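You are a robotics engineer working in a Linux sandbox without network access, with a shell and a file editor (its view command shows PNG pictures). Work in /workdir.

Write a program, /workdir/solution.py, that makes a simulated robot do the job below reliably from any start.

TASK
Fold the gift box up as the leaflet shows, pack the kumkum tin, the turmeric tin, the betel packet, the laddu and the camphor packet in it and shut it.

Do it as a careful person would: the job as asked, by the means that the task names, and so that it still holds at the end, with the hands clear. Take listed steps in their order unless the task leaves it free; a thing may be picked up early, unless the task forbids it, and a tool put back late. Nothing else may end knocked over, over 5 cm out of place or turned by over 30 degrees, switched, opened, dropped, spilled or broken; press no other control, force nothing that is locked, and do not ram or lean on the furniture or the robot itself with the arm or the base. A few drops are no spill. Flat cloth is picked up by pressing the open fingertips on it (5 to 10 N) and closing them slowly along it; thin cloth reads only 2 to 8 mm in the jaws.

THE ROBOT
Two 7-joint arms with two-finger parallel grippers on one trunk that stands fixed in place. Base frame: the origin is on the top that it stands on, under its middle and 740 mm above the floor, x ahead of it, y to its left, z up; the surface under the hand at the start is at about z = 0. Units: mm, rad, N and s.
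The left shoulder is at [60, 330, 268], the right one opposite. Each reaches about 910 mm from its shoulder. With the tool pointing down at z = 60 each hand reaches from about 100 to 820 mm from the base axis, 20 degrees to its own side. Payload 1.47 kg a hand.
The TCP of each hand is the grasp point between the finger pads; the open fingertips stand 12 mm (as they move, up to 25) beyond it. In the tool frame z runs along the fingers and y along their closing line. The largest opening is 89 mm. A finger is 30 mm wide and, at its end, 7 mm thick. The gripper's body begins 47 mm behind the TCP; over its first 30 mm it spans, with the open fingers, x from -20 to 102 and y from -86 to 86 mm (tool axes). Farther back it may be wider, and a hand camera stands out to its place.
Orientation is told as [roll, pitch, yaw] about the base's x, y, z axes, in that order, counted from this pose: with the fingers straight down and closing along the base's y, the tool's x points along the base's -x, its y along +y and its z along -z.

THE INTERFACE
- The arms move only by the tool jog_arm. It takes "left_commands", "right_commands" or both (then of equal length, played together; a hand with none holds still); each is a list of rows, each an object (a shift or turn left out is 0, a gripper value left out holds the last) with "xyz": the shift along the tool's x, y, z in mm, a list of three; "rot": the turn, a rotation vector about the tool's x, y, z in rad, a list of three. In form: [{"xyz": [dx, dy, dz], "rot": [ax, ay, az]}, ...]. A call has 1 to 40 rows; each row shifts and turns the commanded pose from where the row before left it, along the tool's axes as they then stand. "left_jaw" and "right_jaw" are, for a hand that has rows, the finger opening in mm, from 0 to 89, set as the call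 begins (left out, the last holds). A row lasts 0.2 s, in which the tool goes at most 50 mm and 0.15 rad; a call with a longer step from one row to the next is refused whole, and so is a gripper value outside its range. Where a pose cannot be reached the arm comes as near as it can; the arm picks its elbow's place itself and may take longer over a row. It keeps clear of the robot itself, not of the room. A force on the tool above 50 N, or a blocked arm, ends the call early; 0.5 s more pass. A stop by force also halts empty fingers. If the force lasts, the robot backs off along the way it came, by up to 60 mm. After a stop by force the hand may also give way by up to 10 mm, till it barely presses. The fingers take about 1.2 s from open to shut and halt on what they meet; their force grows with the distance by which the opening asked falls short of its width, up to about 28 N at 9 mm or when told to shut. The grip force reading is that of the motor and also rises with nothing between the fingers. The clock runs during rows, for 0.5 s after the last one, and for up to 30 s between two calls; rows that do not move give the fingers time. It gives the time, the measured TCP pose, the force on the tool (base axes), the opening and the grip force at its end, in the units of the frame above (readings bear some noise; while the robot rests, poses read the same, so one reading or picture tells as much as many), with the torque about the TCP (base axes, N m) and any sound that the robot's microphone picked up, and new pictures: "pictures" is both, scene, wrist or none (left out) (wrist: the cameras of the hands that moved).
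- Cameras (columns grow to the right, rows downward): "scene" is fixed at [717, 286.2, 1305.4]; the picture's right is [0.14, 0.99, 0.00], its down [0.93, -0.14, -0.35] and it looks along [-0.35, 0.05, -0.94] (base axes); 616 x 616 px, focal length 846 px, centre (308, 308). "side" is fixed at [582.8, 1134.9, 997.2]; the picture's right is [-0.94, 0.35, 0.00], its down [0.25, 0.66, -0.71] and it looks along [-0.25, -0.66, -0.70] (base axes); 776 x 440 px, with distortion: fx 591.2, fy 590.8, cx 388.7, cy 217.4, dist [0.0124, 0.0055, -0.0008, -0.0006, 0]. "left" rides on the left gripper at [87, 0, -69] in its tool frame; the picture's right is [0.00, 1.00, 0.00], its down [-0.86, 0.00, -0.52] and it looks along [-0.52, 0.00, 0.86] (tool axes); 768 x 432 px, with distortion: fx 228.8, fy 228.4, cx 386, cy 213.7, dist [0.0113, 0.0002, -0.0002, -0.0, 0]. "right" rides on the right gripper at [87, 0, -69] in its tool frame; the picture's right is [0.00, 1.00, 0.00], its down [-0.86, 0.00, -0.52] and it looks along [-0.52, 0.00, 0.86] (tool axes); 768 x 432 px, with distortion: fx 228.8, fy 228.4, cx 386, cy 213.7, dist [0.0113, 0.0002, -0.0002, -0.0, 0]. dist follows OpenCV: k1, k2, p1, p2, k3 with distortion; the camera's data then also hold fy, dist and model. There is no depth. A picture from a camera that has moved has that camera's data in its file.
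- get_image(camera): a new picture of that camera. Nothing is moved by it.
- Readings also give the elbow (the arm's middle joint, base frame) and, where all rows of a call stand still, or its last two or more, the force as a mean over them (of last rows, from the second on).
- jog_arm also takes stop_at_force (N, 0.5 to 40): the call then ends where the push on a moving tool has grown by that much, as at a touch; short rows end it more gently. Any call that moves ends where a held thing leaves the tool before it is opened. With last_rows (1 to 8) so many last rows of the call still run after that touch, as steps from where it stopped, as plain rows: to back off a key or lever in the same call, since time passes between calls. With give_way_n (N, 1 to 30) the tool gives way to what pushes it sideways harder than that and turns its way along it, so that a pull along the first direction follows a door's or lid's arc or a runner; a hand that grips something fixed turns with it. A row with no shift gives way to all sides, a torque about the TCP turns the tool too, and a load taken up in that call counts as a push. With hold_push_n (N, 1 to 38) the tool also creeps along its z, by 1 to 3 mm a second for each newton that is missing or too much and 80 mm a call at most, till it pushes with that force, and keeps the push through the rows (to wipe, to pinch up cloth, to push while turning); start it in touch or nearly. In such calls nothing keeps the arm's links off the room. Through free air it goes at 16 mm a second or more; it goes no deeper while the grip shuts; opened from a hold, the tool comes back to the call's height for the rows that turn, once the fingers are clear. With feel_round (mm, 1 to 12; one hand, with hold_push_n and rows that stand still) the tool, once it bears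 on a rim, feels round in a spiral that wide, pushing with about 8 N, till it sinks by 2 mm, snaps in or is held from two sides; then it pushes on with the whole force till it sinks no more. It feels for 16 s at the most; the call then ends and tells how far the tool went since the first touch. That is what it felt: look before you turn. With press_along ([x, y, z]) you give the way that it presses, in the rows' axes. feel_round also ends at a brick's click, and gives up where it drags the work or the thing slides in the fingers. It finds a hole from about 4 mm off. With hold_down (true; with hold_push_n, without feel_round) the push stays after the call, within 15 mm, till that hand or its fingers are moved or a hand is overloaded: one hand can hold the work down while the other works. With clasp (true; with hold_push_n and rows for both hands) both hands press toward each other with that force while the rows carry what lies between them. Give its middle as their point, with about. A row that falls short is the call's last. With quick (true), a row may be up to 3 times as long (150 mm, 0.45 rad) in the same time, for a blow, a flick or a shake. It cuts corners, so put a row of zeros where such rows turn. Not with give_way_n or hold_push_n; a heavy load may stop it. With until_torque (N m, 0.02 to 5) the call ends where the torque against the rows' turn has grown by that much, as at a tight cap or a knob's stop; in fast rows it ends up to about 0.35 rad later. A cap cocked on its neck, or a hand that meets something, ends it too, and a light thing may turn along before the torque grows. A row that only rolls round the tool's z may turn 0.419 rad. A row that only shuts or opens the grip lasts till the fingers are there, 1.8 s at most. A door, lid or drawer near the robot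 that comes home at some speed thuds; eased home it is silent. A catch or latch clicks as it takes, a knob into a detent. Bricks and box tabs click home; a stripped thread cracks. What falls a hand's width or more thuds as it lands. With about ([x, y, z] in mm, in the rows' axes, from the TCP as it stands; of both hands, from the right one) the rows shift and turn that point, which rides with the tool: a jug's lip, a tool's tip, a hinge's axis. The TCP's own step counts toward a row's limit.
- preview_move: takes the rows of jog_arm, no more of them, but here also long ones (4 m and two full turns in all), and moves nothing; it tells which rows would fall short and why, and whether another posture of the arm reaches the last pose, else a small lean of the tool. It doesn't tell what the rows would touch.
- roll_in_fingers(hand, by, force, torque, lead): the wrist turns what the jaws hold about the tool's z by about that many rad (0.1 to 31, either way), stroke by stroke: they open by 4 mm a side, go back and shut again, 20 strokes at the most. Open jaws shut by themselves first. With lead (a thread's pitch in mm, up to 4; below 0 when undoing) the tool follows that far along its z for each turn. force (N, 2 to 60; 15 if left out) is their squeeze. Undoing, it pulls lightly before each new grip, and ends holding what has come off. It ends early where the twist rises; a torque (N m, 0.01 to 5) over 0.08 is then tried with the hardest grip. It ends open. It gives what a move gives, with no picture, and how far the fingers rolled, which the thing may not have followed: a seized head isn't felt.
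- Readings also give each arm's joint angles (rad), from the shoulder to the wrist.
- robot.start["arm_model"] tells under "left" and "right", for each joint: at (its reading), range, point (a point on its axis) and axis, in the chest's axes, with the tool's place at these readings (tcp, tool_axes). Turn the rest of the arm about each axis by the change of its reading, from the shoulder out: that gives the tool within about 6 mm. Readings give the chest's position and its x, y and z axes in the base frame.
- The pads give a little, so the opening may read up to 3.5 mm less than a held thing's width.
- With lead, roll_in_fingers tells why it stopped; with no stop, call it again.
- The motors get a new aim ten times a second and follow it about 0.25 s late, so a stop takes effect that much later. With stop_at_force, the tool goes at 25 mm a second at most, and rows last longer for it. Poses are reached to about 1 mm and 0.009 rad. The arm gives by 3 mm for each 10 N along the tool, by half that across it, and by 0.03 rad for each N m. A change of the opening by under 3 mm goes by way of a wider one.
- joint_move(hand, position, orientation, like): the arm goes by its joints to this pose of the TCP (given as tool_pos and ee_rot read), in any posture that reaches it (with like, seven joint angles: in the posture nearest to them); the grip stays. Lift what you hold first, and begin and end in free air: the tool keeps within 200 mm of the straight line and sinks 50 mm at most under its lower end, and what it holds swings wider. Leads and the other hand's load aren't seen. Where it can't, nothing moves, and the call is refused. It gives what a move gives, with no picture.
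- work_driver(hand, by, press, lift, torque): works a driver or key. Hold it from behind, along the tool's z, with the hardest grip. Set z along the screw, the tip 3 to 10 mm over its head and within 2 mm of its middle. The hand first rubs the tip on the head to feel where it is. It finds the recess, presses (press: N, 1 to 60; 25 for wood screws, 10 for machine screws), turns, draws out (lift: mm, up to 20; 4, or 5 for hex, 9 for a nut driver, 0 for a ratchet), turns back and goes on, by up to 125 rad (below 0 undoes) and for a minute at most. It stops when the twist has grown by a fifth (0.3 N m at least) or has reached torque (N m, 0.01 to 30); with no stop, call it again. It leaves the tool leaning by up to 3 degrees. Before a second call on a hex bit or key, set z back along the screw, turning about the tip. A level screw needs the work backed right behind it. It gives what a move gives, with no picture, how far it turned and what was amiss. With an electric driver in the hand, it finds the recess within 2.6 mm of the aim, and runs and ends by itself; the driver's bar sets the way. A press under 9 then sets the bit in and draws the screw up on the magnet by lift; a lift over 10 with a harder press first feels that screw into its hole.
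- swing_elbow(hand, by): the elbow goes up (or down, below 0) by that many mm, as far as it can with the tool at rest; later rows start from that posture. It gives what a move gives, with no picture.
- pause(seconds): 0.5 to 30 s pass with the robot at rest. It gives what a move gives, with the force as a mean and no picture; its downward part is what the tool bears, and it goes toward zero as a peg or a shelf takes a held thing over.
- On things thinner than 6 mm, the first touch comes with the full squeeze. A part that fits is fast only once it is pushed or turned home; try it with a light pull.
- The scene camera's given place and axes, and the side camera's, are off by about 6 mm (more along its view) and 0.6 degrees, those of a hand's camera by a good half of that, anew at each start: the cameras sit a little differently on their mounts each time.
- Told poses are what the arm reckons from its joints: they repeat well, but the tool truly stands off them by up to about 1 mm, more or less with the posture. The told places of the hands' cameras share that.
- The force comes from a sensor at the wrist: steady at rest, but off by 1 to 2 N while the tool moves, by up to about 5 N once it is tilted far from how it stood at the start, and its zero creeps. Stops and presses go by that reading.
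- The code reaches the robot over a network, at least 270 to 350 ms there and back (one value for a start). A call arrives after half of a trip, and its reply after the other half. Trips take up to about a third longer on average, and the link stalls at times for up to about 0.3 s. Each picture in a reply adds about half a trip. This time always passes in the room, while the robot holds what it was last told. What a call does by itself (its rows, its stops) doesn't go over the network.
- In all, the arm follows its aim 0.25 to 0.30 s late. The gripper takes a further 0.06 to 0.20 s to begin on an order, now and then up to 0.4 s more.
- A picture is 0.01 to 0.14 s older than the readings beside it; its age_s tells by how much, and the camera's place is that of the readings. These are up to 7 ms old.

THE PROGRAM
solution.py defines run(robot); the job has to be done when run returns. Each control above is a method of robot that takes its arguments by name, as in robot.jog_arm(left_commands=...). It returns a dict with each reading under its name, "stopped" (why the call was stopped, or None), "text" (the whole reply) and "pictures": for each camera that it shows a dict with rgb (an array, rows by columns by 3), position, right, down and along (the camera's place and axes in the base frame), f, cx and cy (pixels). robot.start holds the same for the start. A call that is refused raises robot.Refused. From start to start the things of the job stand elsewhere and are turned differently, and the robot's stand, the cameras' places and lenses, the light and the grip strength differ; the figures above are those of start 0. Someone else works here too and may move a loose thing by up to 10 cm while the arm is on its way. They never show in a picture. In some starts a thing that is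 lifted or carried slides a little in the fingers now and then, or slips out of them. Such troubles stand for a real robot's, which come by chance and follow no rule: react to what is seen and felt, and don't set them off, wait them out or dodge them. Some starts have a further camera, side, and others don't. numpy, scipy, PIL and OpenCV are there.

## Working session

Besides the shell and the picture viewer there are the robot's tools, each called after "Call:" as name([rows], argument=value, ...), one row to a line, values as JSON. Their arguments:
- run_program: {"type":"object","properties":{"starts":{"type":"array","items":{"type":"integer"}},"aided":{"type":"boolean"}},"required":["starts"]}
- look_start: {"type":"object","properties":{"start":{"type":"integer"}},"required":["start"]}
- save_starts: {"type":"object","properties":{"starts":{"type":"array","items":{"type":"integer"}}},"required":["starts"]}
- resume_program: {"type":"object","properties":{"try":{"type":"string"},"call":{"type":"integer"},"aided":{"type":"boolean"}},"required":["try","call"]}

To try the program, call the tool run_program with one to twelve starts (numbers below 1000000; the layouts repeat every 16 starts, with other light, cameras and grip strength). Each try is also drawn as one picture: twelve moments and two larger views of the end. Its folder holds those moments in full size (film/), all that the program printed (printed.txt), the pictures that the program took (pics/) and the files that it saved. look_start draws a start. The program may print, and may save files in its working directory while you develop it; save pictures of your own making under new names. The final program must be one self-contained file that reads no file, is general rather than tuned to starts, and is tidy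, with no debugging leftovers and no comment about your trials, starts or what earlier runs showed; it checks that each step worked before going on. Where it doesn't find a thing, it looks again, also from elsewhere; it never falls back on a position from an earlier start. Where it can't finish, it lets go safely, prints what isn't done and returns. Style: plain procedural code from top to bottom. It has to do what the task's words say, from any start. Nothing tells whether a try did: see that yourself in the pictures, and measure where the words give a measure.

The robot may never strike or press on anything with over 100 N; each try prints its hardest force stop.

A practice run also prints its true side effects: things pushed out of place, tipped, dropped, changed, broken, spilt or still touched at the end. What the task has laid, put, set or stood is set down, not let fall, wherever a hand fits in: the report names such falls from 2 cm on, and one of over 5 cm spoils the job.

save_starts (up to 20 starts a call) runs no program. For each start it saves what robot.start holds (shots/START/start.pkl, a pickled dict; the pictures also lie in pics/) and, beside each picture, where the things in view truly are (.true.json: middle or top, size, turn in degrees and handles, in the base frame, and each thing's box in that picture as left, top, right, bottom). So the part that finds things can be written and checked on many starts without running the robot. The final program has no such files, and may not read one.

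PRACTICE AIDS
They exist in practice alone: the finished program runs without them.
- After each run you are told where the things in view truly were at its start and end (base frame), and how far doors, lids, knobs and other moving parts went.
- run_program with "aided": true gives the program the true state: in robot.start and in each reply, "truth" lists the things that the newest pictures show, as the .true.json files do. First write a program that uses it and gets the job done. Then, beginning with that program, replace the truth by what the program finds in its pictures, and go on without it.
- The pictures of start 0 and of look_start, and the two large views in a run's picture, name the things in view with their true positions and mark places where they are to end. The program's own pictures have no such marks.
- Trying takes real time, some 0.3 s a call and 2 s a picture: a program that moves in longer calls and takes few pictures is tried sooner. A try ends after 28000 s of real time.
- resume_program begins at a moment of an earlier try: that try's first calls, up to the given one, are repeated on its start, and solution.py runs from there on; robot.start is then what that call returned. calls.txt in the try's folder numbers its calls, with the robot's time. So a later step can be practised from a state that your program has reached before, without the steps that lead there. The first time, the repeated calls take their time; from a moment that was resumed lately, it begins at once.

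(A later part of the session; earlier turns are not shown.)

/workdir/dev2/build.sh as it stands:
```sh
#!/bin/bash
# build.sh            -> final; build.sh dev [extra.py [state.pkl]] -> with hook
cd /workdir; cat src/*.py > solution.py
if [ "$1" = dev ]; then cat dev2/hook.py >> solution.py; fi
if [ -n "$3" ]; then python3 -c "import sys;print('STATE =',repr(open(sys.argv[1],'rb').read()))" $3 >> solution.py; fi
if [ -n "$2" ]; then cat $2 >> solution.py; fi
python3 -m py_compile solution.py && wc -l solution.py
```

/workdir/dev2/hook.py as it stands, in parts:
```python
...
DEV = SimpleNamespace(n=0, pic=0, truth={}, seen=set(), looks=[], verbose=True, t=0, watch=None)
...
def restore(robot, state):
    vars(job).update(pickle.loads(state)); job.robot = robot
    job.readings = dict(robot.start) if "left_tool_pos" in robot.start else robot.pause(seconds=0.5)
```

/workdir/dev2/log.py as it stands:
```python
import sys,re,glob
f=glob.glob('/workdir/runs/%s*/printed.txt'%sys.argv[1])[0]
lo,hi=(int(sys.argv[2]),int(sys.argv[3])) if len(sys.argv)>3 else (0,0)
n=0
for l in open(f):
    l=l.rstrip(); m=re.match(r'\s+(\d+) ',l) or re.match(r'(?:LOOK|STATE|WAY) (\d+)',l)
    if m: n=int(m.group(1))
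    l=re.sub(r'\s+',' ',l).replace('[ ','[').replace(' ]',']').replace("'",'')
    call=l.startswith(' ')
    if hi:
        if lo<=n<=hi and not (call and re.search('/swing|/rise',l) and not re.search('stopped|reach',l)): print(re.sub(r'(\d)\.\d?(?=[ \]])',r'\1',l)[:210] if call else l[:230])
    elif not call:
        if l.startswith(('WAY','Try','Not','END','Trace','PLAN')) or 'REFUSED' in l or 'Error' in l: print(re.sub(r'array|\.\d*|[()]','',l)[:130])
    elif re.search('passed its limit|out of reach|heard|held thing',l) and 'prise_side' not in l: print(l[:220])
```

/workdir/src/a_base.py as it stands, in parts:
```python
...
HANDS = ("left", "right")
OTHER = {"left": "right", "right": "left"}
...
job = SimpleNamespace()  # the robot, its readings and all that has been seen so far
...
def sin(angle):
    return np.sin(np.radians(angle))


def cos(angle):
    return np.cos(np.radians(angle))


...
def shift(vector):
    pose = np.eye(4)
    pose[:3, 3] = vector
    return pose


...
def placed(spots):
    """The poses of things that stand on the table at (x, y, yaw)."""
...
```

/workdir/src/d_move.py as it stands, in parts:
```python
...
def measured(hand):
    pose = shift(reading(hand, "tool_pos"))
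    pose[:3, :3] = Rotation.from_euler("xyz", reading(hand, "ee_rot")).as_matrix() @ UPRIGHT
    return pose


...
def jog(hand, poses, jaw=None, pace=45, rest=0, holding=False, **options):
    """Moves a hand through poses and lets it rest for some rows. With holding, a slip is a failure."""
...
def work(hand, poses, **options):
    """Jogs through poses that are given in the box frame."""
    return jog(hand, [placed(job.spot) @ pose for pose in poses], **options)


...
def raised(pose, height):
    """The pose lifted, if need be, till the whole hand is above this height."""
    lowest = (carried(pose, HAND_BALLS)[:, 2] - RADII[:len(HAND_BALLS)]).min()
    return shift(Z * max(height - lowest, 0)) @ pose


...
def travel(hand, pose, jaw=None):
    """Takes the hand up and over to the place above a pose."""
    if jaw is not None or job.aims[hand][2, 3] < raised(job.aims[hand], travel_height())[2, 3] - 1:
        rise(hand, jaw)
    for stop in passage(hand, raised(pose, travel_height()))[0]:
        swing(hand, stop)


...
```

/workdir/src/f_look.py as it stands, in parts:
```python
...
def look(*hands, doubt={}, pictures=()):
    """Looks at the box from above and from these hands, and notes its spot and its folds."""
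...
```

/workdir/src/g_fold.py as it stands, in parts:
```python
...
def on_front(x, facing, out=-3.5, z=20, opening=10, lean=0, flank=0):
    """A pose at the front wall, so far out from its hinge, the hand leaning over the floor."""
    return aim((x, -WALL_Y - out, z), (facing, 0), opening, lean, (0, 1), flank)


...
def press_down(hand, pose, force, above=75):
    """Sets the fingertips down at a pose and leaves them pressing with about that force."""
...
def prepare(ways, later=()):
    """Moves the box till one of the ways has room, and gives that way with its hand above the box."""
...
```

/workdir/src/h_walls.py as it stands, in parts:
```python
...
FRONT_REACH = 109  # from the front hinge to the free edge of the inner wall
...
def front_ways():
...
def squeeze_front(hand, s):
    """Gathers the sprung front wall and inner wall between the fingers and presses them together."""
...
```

```bash
cd /workdir; for s in 9 2 6; do echo "== $s"; python3 dev2/log.py 091_start$s | cut -c1-170 | grep -v "held thing" | tail -22; done
```

```text
== 9
WAY 78 room 23 {hand: left, dislike: 0, s: -1, y: 0, facing: -1}
WAY 127 room 34 {hand: left, dislike: 0, s: -1, facing: -1}
WAY 139 room 112 {hand: left, dislike: 0, s: 1, t: -1, facing: -1}
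WAY 151 room 50 {hand: left, dislike: 0, s: -1, t: -1, facing: 1}
WAY 173 room 24 {hand: right, dislike: 0, s: 1, t: 1, facing: -1}
PLAN lift 0 room 56 cpu 2 right, side, -1, -1, 6, [238, 28, 74], [313, 28, 67]
WAY 197 room 55 {hand: left, dislike: 0, s: -1, t: 1, facing: -1}
PLAN lift 0 room 40 cpu 1 right, side, 1, -1, 13, [314 , 20, 63], [314 , 35, -26]
WAY 222 room 41 {hand: right, dislike: 0, s: 1}
WAY 234 room 25 {hand: right, dislike: 0, s: 1}
Trying again, as the inner wall is not bent far enough
WAY 269 room 13 {hand: right, dislike: 12, s: 1}
Trying again, as the tabs did not click
WAY 327 room 36 {hand: right, dislike: 0, s: 1}
PLAN lift 0 room 40 cpu 2 right, side, -1, 1, 12, [318 , 41, -26], [318 , -33, -108]
WAY 352 room 36 {hand: left, dislike: 0, s: -1}
Trying again, as the tabs did not click
WAY 406 room 29 {hand: left, dislike: 12, s: -1}
Trying again, as the tabs did not click
WAY 461 room 16 {hand: left, dislike: 24, s: -1}
Not done: the tabs did not click
END 510 957s
== 2
Trying again, as a side sank back
WAY 178 room 30 {hand: right, dislike: 12, s: -1, y: 0, facing: 1}
WAY 193 room 41 {hand: right, dislike: 0, s: -1, facing: 1}
WAY 205 room 55 {hand: right, dislike: 0, s: -1, t: 1, facing: 1}
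WAY 217 room 37 {hand: right, dislike: 0, s: 1, t: -1, facing: 1}
WAY 230 room 32 {hand: left, dislike: 0, s: -1, t: -1, facing: -1}
WAY 242 room 37 {hand: left, dislike: 0, s: 1, t: 1, facing: -1}
PLAN lift 0 room 49 cpu 1 right, side, 1, -1, 4, [297, -75, 8], [252, -90, -6]
WAY 266 room 49 {hand: right, dislike: 0, s: 1}
PLAN lift 0 room 20 cpu 1 right, side, 1, -1, 14, [252, -91, -7], [342, -271, 53]
WAY 290 room 19 {hand: right, dislike: 0, s: -1}
 327 624s r click_front/press_down tip [0.5 -60.6 54.7] F [-3. 2.7 10.9] w 0.0 g 21.9 heard: click, click
PLAN lift 0 room 27 cpu 6 right, front, 0, -1, 3, [349, -286, 55], [349, -271, 40]
WAY 346 room 27 {hand: right, dislike: 0, s: -1}
 350 660s r do_steps/tip_back tip [-49.9 -36. 77.4] F [-0.1 1.6 2.7] w 10.4 g 25.7 right hand out of reach, approached as far as the arm can: row 4 (row 4: the arm would 
Trying again, as the right hand stopped short: out of reach
WAY 358 room 11 {hand: right, dislike: 0, s: 1}
PLAN lift 0 room 16 cpu 8 right, front, 0, -1, 11, [339, -259, 38], [324, -109, 61]
WAY 382 room 19 {hand: right, dislike: 0, s: 1, sideways: npfloat641, npfloat640}
PLAN lift 0 room 44 cpu 1 right, front, 0, 1, 9, [329, -111, 61], [314, -111, 8]
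WAY 442 room 44 {hand: left, dislike: 0}
END 460 880s
== 6
WAY 10 room 39 {hand: left, dislike: 0, s: -1, y: 0, facing: 1}
WAY 62 room 69 {hand: left, dislike: 0, s: -1, facing: 1}
WAY 75 room 16 {hand: left, dislike: 0, s: 1, y: 0, facing: 1}
WAY 124 room 29 {hand: left, dislike: 0, s: 1, facing: 1}
WAY 137 room 50 {hand: left, dislike: 0, s: 1, t: 1, facing: 1}
WAY 149 room 120 {hand: left, dislike: 0, s: -1, t: -1, facing: 1}
WAY 161 room 40 {hand: left, dislike: 0, s: 1, t: -1, facing: -1}
WAY 173 room 24 {hand: left, dislike: 0, s: -1, t: 1, facing: -1}
WAY 185 room 42 {hand: left, dislike: 0, s: -1}
PLAN lift 0 room -39 cpu 2 left, side, 1, 1, 23, [594, 451, -126], [309, 406, -59]
PLAN lift 260 room 37 cpu 7 left, side, 1, 1, 37, [594, 451, -126], [294, -58, -126]
 201 400s l prepare/move_box tip [356.7 82.7 276.7] F [-6.8 1.2 -1.3] w 2.7 g 24.8 left hand out of reach, approached as far as the arm can: row 31 (row 31: the arm would
Trying again, as the left hand stopped short: out of reach
Not done: the box cannot be made out
END 204 400s
```

```bash
cd /workdir; python3 dev2/log.py 091_start9 234 300 | cut -c1-200; grep -n "passed its limit\|force on the tool pa" runs/091_start2/printed.txt | cut -c1-250; grep "out of reach" runs/091_start2/printed.txt | cut -c1-300; python3 dev2/log.py 091_start2 | head -12
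```

```text
LOOK 234 [s, r] [312.8 33.1 -26.1] err [-0.7 0.9 -0.1] share 0.96 hits 236 cpu 0.3 fr=24/23 s+=90/85 e++=84/85 e+-=83/84 s-=83/81 e-+=90 e--=84/81
WAY 234 room 25 {hand: right, dislike: 0, s: 1}
 238 479s l fold_front/press_down tip [-35 34 8] F [-0 -0 0] w 44 g 0.1
 239 481s l press_down/touch_down tip [-34 34 3] F [-0 -0 0] w 44 g 0 stopped in row 7 (left hand): the force on the tool changed
 240 483s l fold_front/press_down tip [-34 34 2] F [-3 2 12] w 45 g 3.5
 241 485s l fold_front/press_down tip [-33 34 2] F [-7 3 27] w 46 g 8.5
LOOK 243 [s, r] [313. 33. -26.1] err [-0.5 0.9 -0.1] share 0.94 hits 188 cpu 0.4 fr=24/23 s+=90/85 e++=84/85 e+-=83/84 s-=84/81 e-+=90/86 e--=85/81
 244 488s r fold_front/roll_front tip [60 -191 109] F [0 -0 -0] w 0 g 22.7
 245 490s r fold_front/roll_front tip [60 -190 21] F [0 0 -0] w 0 g 22.8
 246 493s r fold_front/roll_front tip [60 -178 21] F [0 -0 -0] w 0 g 22 stopped in row 8 (right hand): the force on the tool changed
 247 498s r fold_front/roll_front tip [59 -26 64] F [-0 -3 6] w 0 g 22.5
 248 501s r fold_front/roll_front tip [61 -29 39] F [-0 9 25] w 0 g 22.6
 249 504s r fold_front/roll_front tip [60 -31 125] F [0 0 -0] w 0 g 22.6
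LOOK 251 [s, r] [312.8 33.3 -26.6] err [-0.3 0.1 0.4] share 0.95 hits 207 cpu 0.4 fr=43/50 to=49/30 in=31/52 s+=90/84 e++=84/85 e+-=83/84 s-=84/81 e-+=90/86 e--=85/84
 252 507s r fold_front/squeeze_front tip [60 -68 130] F [-0 0 -0] w 71 g 0.1
 253 508s r fold_front/squeeze_front tip [60 -67 29] F [0 0 0] w 80 g 0.1
 254 511s r fold_front/squeeze_front tip [60 -25 40] F [0 -1 0] w 80 g 1.5
 255 513s r fold_front/squeeze_front tip [60 -35 67] F [0 -2 -1] w 80 g 1.7
 256 515s r fold_front/squeeze_front tip [60 -41 63] F [0 -2 -0] w 63 g 3.1
 257 516s r fold_front/squeeze_front tip [59 -52 55] F [1 -5 -0] w 55 g 24.0
Trying again, as the inner wall is not bent far enough.
 258 519s l free_hands/let_go tip [-32 35 8] F [-1 0 0] w 68 g 0.1
 260 522s r free_hands/let_go tip [60 -52 62] F [0 -0 -1] w 77 g 0.1
LOOK 264 [s, l, r] [324.1 52.9 -25.] err [-0.3 0.8 -0.] share 0.97 hits 358 cpu 1.0 fr=41/47 to=46/16 in=34/57 ba=0/4 s+=88/83 e++=84/85 e+-=84/84 s-=81/80 e-+=90/86 e--=85/84
STATE 264 524s fold_front
LOOK 269 [s, r] [322.9 51.5 -25.5] err [-0.8 -1. -0.5] share 0.97 hits 280 cpu 0.2 fr=43/47 to=44/16 in=32/57 s+=88/83 e++=84/85 e+-=84/84 s-=82/80 e-+=90/86 e--=85/84
WAY 269 room 13 {hand: right, dislike: 12, s: 1}
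 274 542s l fold_front/press_down tip [-35 35 8] F [-0 0 -0] w 43 g 0.0
 275 544s l press_down/touch_down tip [-34 35 2] F [-0 -0 0] w 43 g 0 stopped in row 7 (left hand): the force on the tool changed
 276 546s l fold_front/press_down tip [-34 35 2] F [-4 2 14] w 44 g 3.9
 277 548s l fold_front/press_down tip [-33 35 2] F [-8 3 28] w 46 g 8.7
LOOK 279 [s, r] [323. 51.1 -25.5] err [-0.9 -0.3 -0.5] share 0.96 hits 239 cpu 0.4 fr=43/47 to=43/16 in=31/57 s+=88/83 e++=84/85 e+-=84/84 s-=83/80 e-+=90/86 e--=85/84
 280 552s r fold_front/squeeze_front tip [61 -68 133] F [0 0 -0] w 80 g 0.1
 281 554s r fold_front/squeeze_front tip [60 -66 29] F [0 0 -0] w 80 g 0.0
 282 557s r fold_front/squeeze_front tip [60 -25 40] F [0 -2 0] w 80 g 1.8
 283 559s r fold_front/squeeze_front tip [60 -35 67] F [1 -2 -1] w 80 g 1.7
 284 561s r fold_front/squeeze_front tip [60 -41 61] F [-0 -2 -3] w 62 g 1.7
 285 562s r fold_front/squeeze_front tip [60 -47 57] F [0 -2 -2] w 44 g 1.2
 286 567s r fold_front/squeeze_front tip [61 -47 36] F [-3 6 15] w 46 g 5.1
 287 568s r fold_front/squeeze_front tip [61 -48 32] F [-2 1 18] w 32 g 24.7
 288 570s r fold_front/squeeze_front tip [62 -49 22] F [-2 -6 24] w 29 g 11.7
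 289 578s r fold_front/squeeze_front tip [63 -59 10] F [3 -4 7] w 9 g 26.9
 290 580s r fold_front/squeeze_front tip [61 -57 8] F [1 2 0] w 26 g 1.1
 292 583s l fold_front/rise tip [-33 33 31] F [0 -0 0] w 46 g 0 stopped in row 3 (left hand): the held thing left the tool;
 296 590s r fold_front/click_front tip [0 -58 75] F [0 0 -0] w 0 g 20.8
 297 591s r click_front/press_down tip [0 -58 62] F [0 0 2] w 0 g 21.4
 298 592s r press_down/touch_down tip [0 -57 62] F [0 -0 0] w 0 g 21 stopped in row 3 (right hand): the force on the tool changed
 299 594s r click_front/press_down tip [0 -56 59] F [-0 0 4] w 0 g 21.6
 300 596s r click_front/press_down tip [0 -55 54] F [-0 1 7] w 0 g 21.9
141:  151 290s r lift_side/prise_side tip [-109.9    2.6    8.2] F [ 0.1 -1.8  5.9] w 62.8 g 0.5 stopped in row 3 (right hand): the force on the tool passed 
142:Trying again, as the right hand stopped short: stopped in row 3 (right hand): the force on the tool passed its limit at 50 N (the readings are from after the stop); the commanded pose is now the measured one.
  350 660s r do_steps/tip_back tip [-49.9 -36.   77.4] F [-0.1  1.6  2.7] w 10.4 g 25.7  right hand out of reach, approached as far as the arm can: row 4 (row 4: the arm would meet the robot's body; 
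Trying again, as the right hand stopped short: out of reach.
PLAN lift 0 room -0 cpu 0 None
WAY 14 room 0 {hand: left, dislike: 5, s: 1, y: 25, facing: 1}
PLAN lift 0 room 8 cpu 0 left, side, 1, -1, 2, [151, -58, 276], [151, -43, 268]
PLAN lift 0 room 38 cpu 2 left, side, 1, 1, 16, [152, -26, 268], [257, -101, 358]
WAY 98 room 30 {hand: right, dislike: 0, s: 1, facing: 1}
PLAN lift 0 room 30 cpu 2 right, side, 1, -1, 4, [241, -103, 357], [286, -73, 365]
WAY 122 room 30 {hand: right, dislike: 0, s: -1, y: 0, facing: -1}
Trying again, as the right hand stopped short: stopped in row 3 right hand: the force on the tool passed its limit at 50 N the rea
WAY 159 room 40 {hand: right, dislike: 0, s: -1, y: 0, facing: 1}
Trying again, as a side sank back
WAY 178 room 30 {hand: right, dislike: 12, s: -1, y: 0, facing: 1}
WAY 193 room 41 {hand: right, dislike: 0, s: -1, facing: 1}
```

```bash
cd /workdir; ls runs/091_start9/state* | tr '\n' ' '; cat > dev2/x3.py <<'E'
def main(robot):
    restore(robot, STATE)
    choice = prepare(front_ways())
    hand, prop, s = choice.hand, OTHER[choice.hand], choice.s
    travel(hand, placed(job.spot) @ choice.keys[hand][0])
    travel(prop, placed(job.spot) @ choice.prop, jaw=44)
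    press_down(prop, choice.prop, 28)
    look(hand)
    def corner(out, z, lean=0, flank=7):
        return on_front(60 * s, s, out, z, 0, lean, flank)
    def at_edge(angle):
        below = 24 - 12 * (angle - 24) / 66
        return corner(FRONT_REACH * cos(angle) + 1.5 * sin(angle), 1.5 + FRONT_REACH * sin(angle) - below)
    def over_top(angle):
        return corner(-7 * (angle - 90) / 90 + 39 * cos(angle) + 1.5 * sin(angle), 52.5 + 42.5 * sin(angle) - 1.5 * cos(angle))
    start = np.clip(job.folds["front"], 19, 60)
    outside = shift(-20 * Y) @ at_edge(start)
    work(hand, [raised(outside, 110)], jaw=0)
    work(hand, [outside], pace=20)
    work(hand, [at_edge(start)], pace=2, stop_at_force=2)
    DEV.watch = (["other", "own"], ["front", "top", "inner", ("ear", 1, -1), ("ear", -1, -1), ("side", 1), ("side", -1)])
    work(hand, [at_edge(angle) for angle in np.linspace(start + 5, 90, 13)] + [over_top(angle) for angle in range(100, 141, 10)])
    work(hand, [over_top(angle) for angle in range(150, 171, 10)])
    for a in (0, 15, 30, 45, 60, 75):
        work(hand, [corner(-6 - 36 * cos(a), 55 - 36 * sin(a), max(a - 30, 0) * 0.27, -7)], pace=6)
    work(hand, [corner(-35, 30), corner(-40, 125)], pace=20)
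    DEV.watch = (["other"], DEV.watch[1])
    squeeze_front(hand, s)
E
dev2/build.sh dev dev2/x3.py runs/091_start9/state_231.pkl
```

```text
runs/091_start9/state_123.pkl runs/091_start9/state_136.pkl runs/091_start9/state_148.pkl runs/091_start9/state_160.pkl runs/091_start9/state_182.pkl runs/091_start9/state_206.pkl runs/091_start9/state_231.pkl runs/091_start9/state_264.pkl runs/091_start9/state_323.pkl runs/091_start9/state_336.pkl runs/091_start9/state_403.pkl runs/091_start9/state_457.pkl runs/091_start9/state_61.pkl runs/091_start9/state_7.pkl runs/091_start9/state_73.pkl 1610 solution.py
```

Call:
resume_program(try="091_start9", call=231, aided=true)

```text
start 9: the program ran to its end; ended at 555 s after 64 calls; force stops 0; side effects: gift box is still touched; gift box inner is still touched; picture: runs/092_start9/film.png
truly, at the start (base frame, mm): gift box middle [259.0, -12.0, 2.0], turned 70.0 degrees; kumkum tin middle [186.0, -224.0, 19.0], turned -106.0 degrees; gift box inside top [257.0, -11.0, 3.0], turned 70.0 degrees; turmeric tin middle [186.0, -307.0, 19.0], turned -102.0 degrees; betel packet middle [342.0, -236.0, 19.0], turned -94.0 degrees; laddu middle [262.0, -272.0, 24.0], turned -98.0 degrees; camphor packet middle [337.0, -323.0, 19.0], turned -90.0 degrees; gift box inner wall middle [397.0, -62.0, 2.0], turned to -0.0 degrees (shut 90.0, open 0.0); gift box wall top middle [370.0, -52.0, 2.0], turned to -0.0 degrees (shut 90.0, open 0.0); gift box front wall middle [343.0, -43.0, 2.0], turned to -0.0 degrees (shut 90.0, open 0.0); gift box right front ear middle [387.0, 77.0, 2.0], turned to -0.0 degrees (shut 90.0, open 0.0); gift box left front ear middle [300.0, -162.0, 2.0], turned to -0.0 degrees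 (shut 90.0, open 0.0); gift box right side middle [302.0, 108.0, 2.0], turned to 0.0 degrees (shut 90.0, open 0.0); gift box left side middle [215.0, -131.0, 2.0], turned to 0.0 degrees (shut 90.0, open 0.0); purple felt board middle [262.0, -272.0, 5.0], turned -96.0 degrees; gift box back wall middle [174.0, 19.0, 2.0], turned to -0.0 degrees (shut 90.0, open 0.0)
truly, at the end (base frame, mm): gift box middle [314.0, 30.0, 2.0], turned -26.0 degrees; kumkum tin middle [186.0, -228.0, 19.0], turned -107.0 degrees; gift box inside top [315.0, 32.0, 3.0], turned -26.0 degrees; turmeric tin middle [185.0, -310.0, 19.0], turned -103.0 degrees; betel packet middle [341.0, -243.0, 19.0], turned -94.0 degrees; laddu middle [261.0, -277.0, 24.0], turned -99.0 degrees; camphor packet middle [335.0, -329.0, 19.0], turned -90.0 degrees; gift box right front ear middle [354.0, -57.0, 28.0], turned to 89.6 degrees (shut 90.0, open 0.0); gift box left back ear middle [274.0, 119.0, 28.0], turned to 85.8 degrees (shut 90.0, open 0.0); gift box inner wall middle [291.0, -17.0, 33.0], turned to 113.5 degrees (shut 90.0, open 0.0); gift box front wall middle [286.0, -28.0, 27.0], turned to 89.5 degrees (shut 90.0, open 0.0); gift box wall top middle [287.0, -26.0, 55.0], turned to 51.3 degrees (shut 90.0, open 0.0); gift box back wall middle [353.0, 111.0, 2.0], turned to 0.0 degrees (shut 90.0, open 0.0); gift box right side middle [406.0, -14.0, 27.0], turned to 87.7 degrees (shut 90.0, open 0.0); gift box left side middle [221.0, 75.0, 27.0], turned to 87.4 degrees (shut 90.0, open 0.0); gift box left front ear middle [221.0, 7.0, 28.0], turned to 89.5 degrees (shut 90.0, open 0.0)
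truly, parts that move: gift box inner wall turns from 90 (shut) to 0 (open) degrees: -0 at the start, -0 to 123.5 on the way, 113.5 at the end; gift box wall top turns from 90 (shut) to 0 (open) degrees: -0 at the start, -0 to 59.2 on the way, 51.3 at the end; gift box front wall turns from 90 (shut) to 0 (open) degrees: -0 at the start, -0 to 91.9 on the way, 89.5 at the end; gift box right front ear turns from 90 (shut) to 0 (open) degrees: -0 at the start, -19.1 to 147.9 on the way, 89.6 at the end; gift box left front ear turns from 90 (shut) to 0 (open) degrees: -0 at the start, -8.2 to 147.3 on the way, 89.5 at the end; gift box right side turns from 90 (shut) to 0 (open) degrees: 0 at the start, 0 to 144.8 on the way, 87.7 at the end; gift box left side turns from 90 (shut) to 0 (open) degrees: 0 at the start, 0 to 138.5 on the way, 87.4 at the end; gift box back wall turns from 90 (shut) to 0 (open) degrees: -0 at the start, -1.9 to 0.8 on the way, 0 at the end
.5 -14.6  58.2] F [-0.  -3.6  5.6] w 0.0 g 22.2  fr=92 to=34 in=57 e+-=101 s+=83 s-=80 [0.9 2.7 2. ]
  27 505s r run/main tip [ 60.5 -14.9  50.5] F [ 0.3 -2.9  9.6] w 0.0 g 23.1  fr=91 to=30 in=76 e+-=97 s+=83 s-=82 [0.9 2.7 2. ]
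  30 507s r run/main tip [ 60.4 -17.1  41.2] F [0.3 0.  6.1] w 0.0 g 22.3  fr=91 to=32 in=86 e+-=93 s+=83 s-=83 [0.9 2.7 2. ]
  33 509s r run/main tip [ 60.8 -20.7  35.7] F [-0.3  1.7  9.8] w 0.0 g 23.2  fr=90 to=32 in=98 e+-=92 s+=84 s-=84 [0.9 2.7 2. ]
  36 512s r run/main tip [ 60.6 -26.4  29.9] F [0.7 4.3 9.3] w 0.0 g 22.7  fr=89 to=35 in=106 e+-=89 s+=85 s-=85 [0.9 2.7 2. ]
  39 514s r run/main tip [ 60.1 -35.7  24.5] F [0.2 5.2 7.8] w 0.0 g 22.8  fr=89 to=37 in=112 e+-=90 s+=86 s-=86 [ 1.3 -2.7  2. ]
  42 518s r run/main tip [ 59.9 -31.2 125.1] F [ 0.1 -0.4 -0.4] w 0.0 g 22.9  fr=52 in=64 e+-=84 e--=84 s+=85 s-=81 [ 0.4 -5.3  2. ]
  44 521s r main/squeeze_front tip [ 60.  -68.1 133.7] F [ 0.1 -0.  -0.4] w 80.4 g 0.5  fr=52 to=17 in=64 e+-=84 e--=84 s-=81 [ 0.4 -5.3  2. ]
  46 523s r main/squeeze_front tip [ 59.9 -67.9  29.4] F [ 0.3 -0.1 -0.8] w 80.4 g 0.2  fr=52 to=17 in=64 e+-=84 e--=84 s+=85 s-=81 [ 0.4 -5.3  2. ]
  48 526s r main/squeeze_front tip [ 60.2 -26.3  40.4] F [ 2.  -3.  -0.9] w 80.8 g 1.2  fr=90 to=17 in=63 e+-=90 s+=84 s-=80 [ 0.8 -1.8  2. ]
  50 530s r main/squeeze_front tip [ 59.2 -35.7  67.4] F [ 0.6 -2.1 -1.6] w 80.8 g 1.3  fr=82 to=17 in=63 e+-=88 e--=88 s+=84 s-=80 [2.2 2.2 2. ]
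  52 532s r main/squeeze_front tip [ 59.9 -41.7  62.1] F [ 1.1 -1.7 -1.5] w 61.9 g 1.4  fr=83 to=17 in=63 e+-=88 e--=88 s+=84 s-=80 [2.2 2.2 2. ]
  54 534s r main/squeeze_front tip [ 59.8 -48.7  56.4] F [ 0.2 -2.6 -1.6] w 44.8 g 1.0  fr=82 to=17 in=64 e+-=88 e--=88 s+=84 s-=80 [2.2 2.2 2. ]
  56 538s r main/squeeze_front tip [ 60.1 -59.   26.4] F [-0.5  2.1  2.3] w 44.8 g 1.3  fr=89 to=30 in=116 e+-=90 e--=90 s+=86 s-=86 [2.2 0.  2. ]
  58 540s r main/squeeze_front tip [ 60.3 -56.   23.4] F [0.2 1.7 3.2] w 26.0 g 0.7  fr=90 to=32 in=120 e+-=90 e--=90 s+=86 s-=86 [ 2.6 -3.1  2. ]
  60 543s r main/squeeze_front tip [ 60.5 -54.6  11.6] F [ 0.3 -0.3  6.6] w 26.4 g 1.3  fr=90 to=35 in=124 e+-=90 e--=90 s+=87 s-=87 [ 2.6 -3.1  2. ]
  62 551s r main/squeeze_front tip [ 60.1 -62.1   7.6] F [ 1.9 -3.5  2.5] w 9.1 g 27.9  fr=90 to=59 in=120 e+-=90 e--=90 s+=88 s-=88 [ 2.2 -2.2  2. ]
  64 554s r main/squeeze_front tip [ 60.3 -59.3   8.3] F [0.2 1.3 0.9] w 26.4 g 1.4  fr=90 to=51 in=114 e+-=90 e--=90 s+=88 s-=87 [ 2.2 -2.2  2. ]
END 64 554s
```

```bash
cd /workdir; tail -5 runs/092_start9/calls.txt; grep -E "^ +(1[5-9]|2[0-6]) |LOOK" runs/092_start9/printed.txt | cut -c1-200; cat > dev2/x5.py <<'E'
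def main(robot):
    restore(robot, STATE)
    job.spot = np.array([313., 33., -26.1]); job.aims = {h: measured(h) for h in HANDS}
    hand, s = "right", 1
    DEV.watch = (["other"], ["front", "top", "inner", ("ear", 1, -1), ("ear", -1, -1), ("side", 1), ("side", -1)])
    work(hand, [on_front(60, s, -3.5, 8, 18)], jaw=18, rest=2)
    work(hand, [on_front(60, s, -3.5, 24, 18)])
    work(hand, [on_front(60, s, -3.5, 24)], jaw=7, rest=4)
    for z in (19, 14, 9): work(hand, [on_front(60, s, -3.5, z)], pace=2)
    jog(hand, [], jaw=26, rest=3)
E
dev2/build.sh dev dev2/x5.py runs/091_start9/state_231.pkl
```

```text
291 543.2 s get_image
292 550.8 s jog_arm
293 551.2 s get_image
294 554.0 s jog_arm
295 554.4 s get_image
LOOK 3 ['s', 'r'] [312.8  33.2 -26.1] err [-0.7  1.  -0.1] share 0.96 hits 233 cpu 0.4 fr=24/23 s+=90/85 e++=84/85 e+-=83/84 s-=83/81 e-+=90/86 e--=84/81
LOOK 12 ['s', 'r'] [313.   33.  -26.1] err [-0.4  0.9 -0.1] share 0.95 hits 194 cpu 0.3 fr=24/23 s+=90/85 e++=84/85 e+-=83/84 s-=83/81 e-+=90/86 e--=85/81
  15 492s r run/main tip [  60.1 -179.1   21.4] F [ 0.2 -0.2  0.1] w 0.0 g 22.8 stopped in row 8 (right hand): the force on the tool changed
  18 497s r run/main tip [ 59.8 -38.2  82.9] F [-0.6 -2.1  2.6] w 0.0 g 22.8  fr=92 to=29 in=14 e+-=105 e--=99 s+=83 s-=79 [0.9 2.7 2. ]
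  21 499s r run/main tip [ 59.6 -27.   63.5] F [-0.5 -4.8  6.2] w 0.0 g 23.2  fr=92 to=34 in=48 e+-=102 e--=97 s+=83 s-=80 [0.9 2.7 2. ]
  24 502s r run/main tip [ 60.5 -14.6  58.2] F [-0.  -3.6  5.6] w 0.0 g 22.2  fr=92 to=34 in=57 e+-=101 s+=83 s-=80 [0.9 2.7 2. ]
1592 solution.py
```

Call:
resume_program(try="092_start9", call=293, aided=true)

```text
start 9: the program ran to its end; ended at 569 s after 14 calls; force stops 0; side effects: gift box is still touched; gift box inner is still touched; picture: runs/093_start9/film.png
truly, at the start (base frame, mm): gift box middle [259.0, -12.0, 2.0], turned 70.0 degrees; kumkum tin middle [186.0, -224.0, 19.0], turned -106.0 degrees; gift box inside top [257.0, -11.0, 3.0], turned 70.0 degrees; turmeric tin middle [186.0, -307.0, 19.0], turned -102.0 degrees; betel packet middle [342.0, -236.0, 19.0], turned -94.0 degrees; laddu middle [262.0, -272.0, 24.0], turned -98.0 degrees; camphor packet middle [337.0, -323.0, 19.0], turned -90.0 degrees; gift box inner wall middle [397.0, -62.0, 2.0], turned to -0.0 degrees (shut 90.0, open 0.0); gift box wall top middle [370.0, -52.0, 2.0], turned to -0.0 degrees (shut 90.0, open 0.0); gift box front wall middle [343.0, -43.0, 2.0], turned to -0.0 degrees (shut 90.0, open 0.0); gift box right front ear middle [387.0, 77.0, 2.0], turned to -0.0 degrees (shut 90.0, open 0.0); gift box left front ear middle [300.0, -162.0, 2.0], turned to -0.0 degrees (shut 90.0, open 0.0); gift box right side middle [302.0, 108.0, 2.0], turned to 0.0 degrees (shut 90.0, open 0.0); gift box left side middle [215.0, -131.0, 2.0], turned to 0.0 degrees (shut 90.0, open 0.0); purple felt board middle [262.0, -272.0, 5.0], turned -96.0 degrees; gift box back wall middle [174.0, 19.0, 2.0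], turned to -0.0 degrees (shut 90.0, open 0.0)
truly, at the end (base frame, mm): gift box middle [314.0, 32.0, 2.0], turned -26.0 degrees; kumkum tin middle [186.0, -228.0, 19.0], turned -107.0 degrees; gift box inside top [315.0, 33.0, 3.0], turned -26.0 degrees; turmeric tin middle [185.0, -310.0, 19.0], turned -103.0 degrees; betel packet middle [341.0, -243.0, 19.0], turned -94.0 degrees; laddu middle [261.0, -277.0, 24.0], turned -99.0 degrees; camphor packet middle [335.0, -329.0, 19.0], turned -90.0 degrees; gift box right front ear middle [354.0, -55.0, 28.0], turned to 89.5 degrees (shut 90.0, open 0.0); gift box left back ear middle [275.0, 120.0, 28.0], turned to 85.7 degrees (shut 90.0, open 0.0); gift box inner wall middle [292.0, -16.0, 33.0], turned to 112.7 degrees (shut 90.0, open 0.0); gift box front wall middle [286.0, -27.0, 27.0], turned to 89.4 degrees (shut 90.0, open 0.0); gift box wall top middle [287.0, -24.0, 55.0], turned to 51.2 degrees (shut 90.0, open 0.0); gift box back wall middle [353.0, 112.0, 2.0], turned to 0.0 degrees (shut 90.0, open 0.0); gift box right side middle [407.0, -13.0, 27.0], turned to 87.8 degrees (shut 90.0, open 0.0); gift box left side middle [222.0, 76.0, 27.0], turned to 87.8 degrees (shut 90.0, open 0.0); gift box left front ear middle [222.0, 8.0, 28.0], turned to 89.5 degrees (shut 90.0, open 0.0)
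truly, parts that move: gift box inner wall turns from 90 (shut) to 0 (open) degrees: -0 at the start, -0 to 123.5 on the way, 112.7 at the end; gift box wall top turns from 90 (shut) to 0 (open) degrees: -0 at the start, -0 to 60.1 on the way, 51.2 at the end; gift box front wall turns from 90 (shut) to 0 (open) degrees: -0 at the start, -0 to 91.9 on the way, 89.4 at the end; gift box right front ear turns from 90 (shut) to 0 (open) degrees: -0 at the start, -0 to 105.1 on the way, 89.5 at the end; gift box left front ear turns from 90 (shut) to 0 (open) degrees: -0 at the start, -0 to 98.6 on the way, 89.5 at the end; gift box right side turns from 90 (shut) to 0 (open) degrees: 0 at the start, 0 to 87.9 on the way, 87.8 at the end; gift box left side turns from 90 (shut) to 0 (open) degrees: 0 at the start, 0 to 87.9 on the way, 87.8 at the end; gift box back wall turns from 90 (shut) to 0 (open) degrees: -0 at the start, -0 to 3 on the way, 0 at the end
  2 553s r run/main tip [ 59.9 -58.4   8.3] F [ 0.5  0.7 -0.3] w 18.8 g 1.2  fr=90 to=51 in=117 e+-=90 e--=90 s+=88 s-=88 [ 2.2 -2.3  2. ]
  4 555s r run/main tip [ 59.5 -59.2  23.4] F [ 1.7 -1.9 -3.1] w 18.8 g 3.8  fr=90 to=48 in=117 e+-=90 e--=90 s+=88 s-=88 [ 1.8 -3.6  5. ]
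  6 558s r run/main tip [ 59.9 -60.9  22.7] F [ 2.4 -4.3 -0.5] w 10.4 g 11.4  fr=90 to=56 in=121 e+-=90 e--=90 s+=88 s-=88 [ 2.2 -2.3  4. ]
  8 560s r run/main tip [ 60.5 -60.5  18.3] F [ 1.6 -4.4 -0.6] w 10.1 g 8.9  fr=90 to=59 in=120 e+-=90 e--=90 s+=88 s-=88 [ 1.8 -1.4  2. ]
  10 562s r run/main tip [ 60.1 -59.2  16.7] F [ 0.6 -7.7  7.4] w 9.7 g 8.7  fr=90 to=60 in=120 e+-=90 e--=90 s+=88 s-=88 [0.9 0.4 2. ]
  12 564s r run/main tip [ 60.2 -59.1  14.5] F [-0.2 -9.7 12.9] w 9.7 g 9.4  fr=90 to=60 in=119 e+-=90 e--=90 s+=88 s-=88 [1.8 0.9 2. ]
  14 568s r run/main tip [ 60.4 -58.8  14.9] F [0.4 1.7 1.7] w 26.0 g 1.0  fr=89 to=51 in=113 e+-=90 e--=90 s+=88 s-=88 [ 1.3 -0.5  2. ]
END 14 568s
```

```bash
cd /workdir; ls runs/092_start9/pics | head -40 | tr '\n' ' '; python3 - <<'E'
import cv2,glob,numpy as np
fs=sorted(glob.glob('/workdir/runs/092_start9/pics/*left.png'))
print([f[-13:] for f in fs])
E
```

```text
272_right.json 272_right.png 274_scene.json 274_scene.png 275_right.json 275_right.png 283_scene.json 283_scene.png 284_right.json 284_right.png 289_left.json 289_left.png 290_right.json 290_right.png 292_left.json 292_left.png 293_right.json 293_right.png 295_left.json 295_left.png 296_right.json 296_right.png 298_left.json 298_left.png 299_right.json 299_right.png 301_left.json 301_left.png 302_right.json 302_right.png 304_left.json 304_left.png 305_right.json 305_right.png 308_left.json 308_left.png 309_right.json 309_right.png 311_left.json 311_left.png ['/289_left.png', '/292_left.png', '/295_left.png', '/298_left.png', '/301_left.png', '/304_left.png', '/308_left.png', '/311_left.png', '/314_left.png', '/317_left.png', '/319_left.png', '/321_left.png', '/323_left.png', '/325_left.png', '/327_left.png', '/330_left.png', '/332_left.png', '/334_left.png', '/336_left.png',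 '/338_left.png']
```

```bash
cd /workdir; python3 - <<'E'
import cv2,numpy as np
P='runs/092_start9/pics/'
def g(f,box):
    im=cv2.imread(P+f); x0,y0,x1,y1=box; im=im[y0:y1,x0:x1]; im=cv2.resize(im,(700,int(700*im.shape[0]/im.shape[1])),interpolation=cv2.INTER_CUBIC)
    im=np.clip(im.astype(float)*1.6,0,255).astype(np.uint8); cv2.putText(im,f,(4,18),0,0.6,(0,0,255),2); return im
B=(134,0,634,300)
cv2.imwrite('/tmp/m.png',np.vstack([np.hstack([g('289_left.png',B),g('290_right.png',B)]),np.hstack([g('292_left.png',B),g('293_right.png',B)])]))
E
```

```text
(no output)
```

View /tmp/m.png

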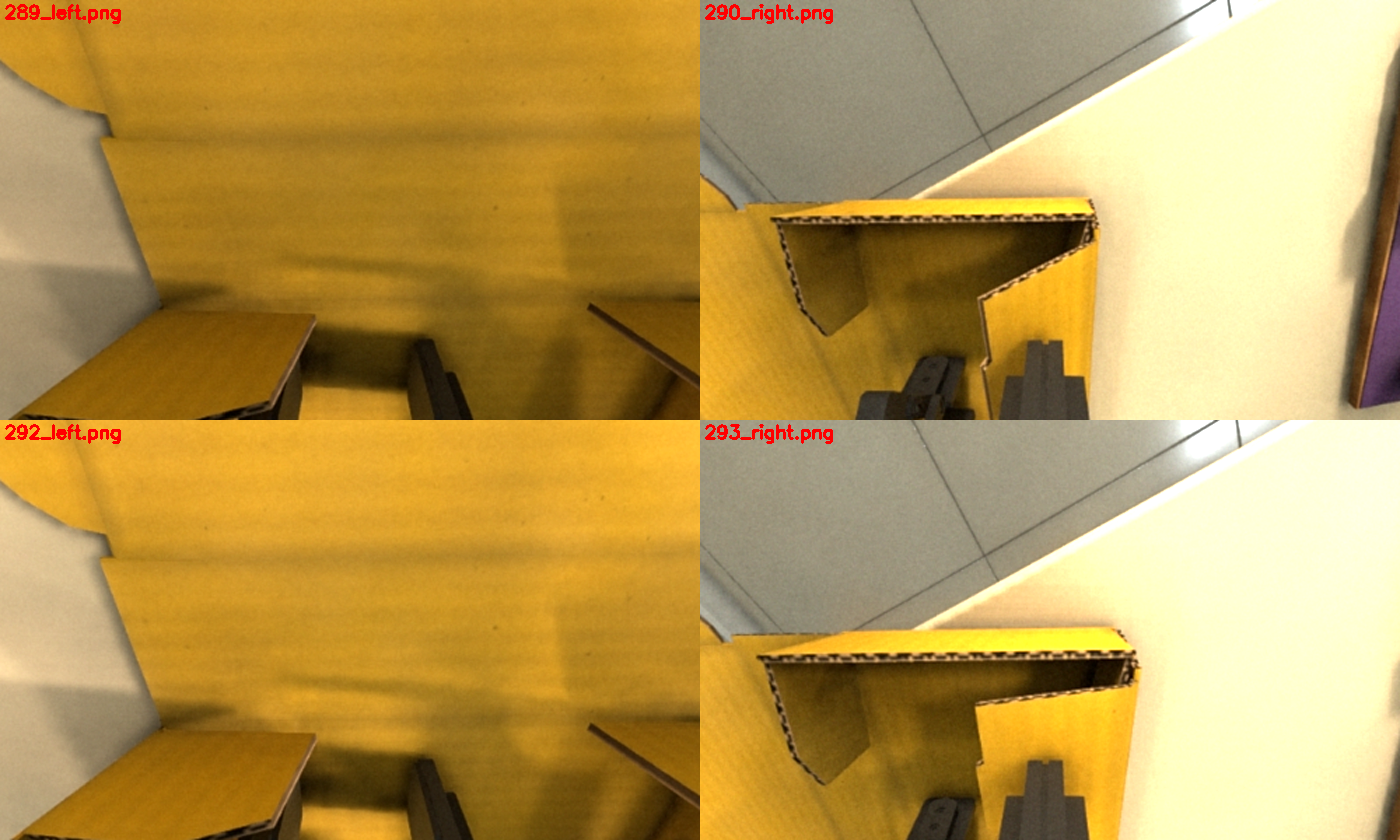

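```bash
cd /workdir; for r in 091_start9 091_start2 091_start6 090_start9 087_start9; do echo $r; grep -A8 "pinch_side/pinch " runs/$r/printed.txt | grep -E "crease_side tip|LOOK" | grep -A2 "do_steps/crease" | awk 'NR%4==1||NR%4==3' | sed 's/  */ /g' | cut -c1-150 | head -4; done; grep -n "def flatten" -A22 dev/lib1.py
```

```text
091_start9
 68 145s l do_steps/crease_side tip [87.4 -0.2 10.9] F [-1.5 0.1 2.8] w 3.2 g 24.9 
LOOK 73 ['s', 'l'] [253.3 -5. 69. ] err [-0. 2.9 -0. ] share 0.85 hits 154 cpu 1.2 s+=87/84 e++=0/-7 e+-=0/-6
 132 275s l do_steps/crease_side tip [-102. -0.1 18.5] F [ 0.1 0.1 -0.1] w 2.9 g 24.6 
LOOK 139 ['s', 'l'] [259.4 12.8 69.3] err [0.1 1.8 0.3] share 0.85 hits 190 cpu 0.8 s+=85/83 e++=-0/-7 e+-=-0/-6 s-=84/81
091_start2
 102 200s r do_steps/crease_side tip [86.6 1.3 11.2] F [-2.5 0.3 6.2] w 3.6 g 24.8 
LOOK 107 ['s', 'r'] [ 241.7 -103.3 357.7] err [ 0.7 0.8 -0.3] share 0.92 hits 117 cpu 0.4 s+=86/83
--
 198 370s r do_steps/crease_side tip [-101.9 -0.3 18.5] F [-0.5 0. 0. ] w 2.8 g 24.6 
091_start6
 66 132s l do_steps/crease_side tip [-87.9 -0.2 10.8] F [-0.4 -1.3 1.1] w 3.1 g 24.7 
LOOK 71 ['s', 'l'] [585.7 457.5 233.8] err [ 0. 0.8 -0.2] share 0.94 hits 151 cpu 0.4 s-=86/84 e-+=0/-9 e--=0/-9
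 129 248s l do_steps/crease_side tip [101.1 -0.2 19.2] F [-0.9 -1. 4. ] w 2.7 g 24.7 
LOOK 194 ['s', 'l'] [ 594.7 451.6 -126.8] err [ 0.5 0. -0.8] share 0.90 hits 174 cpu 0.4 fr=24/23 s+=88 e++=90/84 e+-=84/84 s-=87/85 e-+=83/84 e--=83/
090_start9
 68 146s l do_steps/crease_side tip [87.7 -0.1 11.3] F [-0.6 -0.1 2. ] w 3.2 g 24.7 
LOOK 73 ['s', 'l'] [254.2 -10.1 69.9] err [ 1.8 0.4 -0.1] share 0.85 hits 171 cpu 0.3 s+=90/84 e++=0/-7 e+-=0/-7
 134 275s l do_steps/crease_side tip [-101.8 0.3 18.6] F [-1. 0.8 3.5] w 2.9 g 24.9 
LOOK 141 ['s', 'l'] [258.3 -5.3 68. ] err [-0.2 -0.4 -0. ] share 0.84 hits 183 cpu 0.5 s+=86/83 e++=0/-7 e+-=0/-7 s-=88/84 e--=0/-7
087_start9
 93 198s l do_steps/crease_side tip [87.2 0.2 10.8] F [-0.6 0.3 2. ] w 3.2 g 24.9 
LOOK 98 ['s', 'l'] [253.1 1.2 69.6] err [ 0.5 2.2 -0.4] share 0.92 hits 135 cpu 0.4 s+=87/84 e++=0/-9 e+-=0/-9
 191 402s r do_steps/crease_side tip [-101.4 -0.3 17.8] F [-0. 0.1 -0.5] w 2.9 g 24.7 
LOOK 198 ['s', 'r'] [256.7 13.6 69.9] err [ 0.4 0.5 -0.1] share 0.80 hits 146 cpu 0.3 s+=84 e+-=-0/-9 s-=85/82
176:def flatten(h,pt,out,name,L=51.4,top=158,e=12,ln=44,g=11):
177-    H=hinge(h,pt,out,name); ax=np.cross(H.u,EZ); r=L-e
178-    travel(h,*H.M(3,r+1.5,0,3),jaw=36,quiet=True,z=120)
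179-    p0=H.M(0,r+1.5,0,3)
180-    H.do('pinch',[p0],jaw=0,still=2,pics='none')
181-    H.do('over',[about(p0,H.o+1.5*EZ,ax,l) for l in np.linspace(0,ln,7)],turn=0.145)
182-    def U(d):
183-        t=np.radians(d); l=np.radians(ln); x=r*np.cos(t)+1.5*np.sin(t); z=1.5+r*np.sin(t)-1.5*np.cos(t)
184-        return H.M(x-g/2*np.cos(l),z-g/2*np.sin(l),ln,g)
185-    H.do('loose',[U(90+ln)],jaw=g,still=2)
186-    H.do('push',[U(d) for d in np.linspace(90+ln,top,5)],still=15)
187-    H.do('back',[U(d) for d in np.linspace(top,90+ln,3)]+[about(H.M(0,r+1.5,0,g),H.o+1.5*EZ,ax,l) for l in np.linspace(ln,0,7)],turn=0.145,pics='none')
188-    H.do('open',[],jaw=30,still=1,pics='none')
189-    H.do('up',[H.M(0,110,0,3)])
190-def front5(h,xw=0,L=106.5,th0=24):
191-    c,B=boxpose(); u=B@A(0,-1,0); o=c+B@A(xw,-64,0); names='front wall,wall top,inner wall,left front ear,right front ear,left side,right side'
192-    def K(x,z,side=1,l=0):
193-        l=np.radians(l); R=frame(-EZ*np.cos(l)-u*np.sin(l),u); return o+u*x+EZ*z+side*15*R[:,0]-24.4*R[:,2],R
194-    def do(t,poses,**kw):
195-        kw.setdefault('pics','wrist'); r=go(h,poses,quiet=True,**kw); m,M=meas(h); k=m+24.4*M[:,2]-o; F=A(*r[h+'_contact_force']); g=S['T']['gift box']; a=[S['T'].get('gift box '+q,{}).get('now') if 'gift box '+q in S['seen'] else None for q in names.split(',')]
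196-        print(S['n'],t,'tip %.1f %.1f'%(k@u,k[2]),'err',m-S[h][0],'F %.1f %.1f'%(F@u,F[2]),(r['stopped'] or '')[14:60],g['centre'],g['yaw'],a,[l for l in r['text'].split('\n') if 'sound' in l or 'heard' in l or 'click' in l])
197-    travel(h,*K(L+12,22),jaw=0,quiet=True,z=140)
198-    def Q(d):
```

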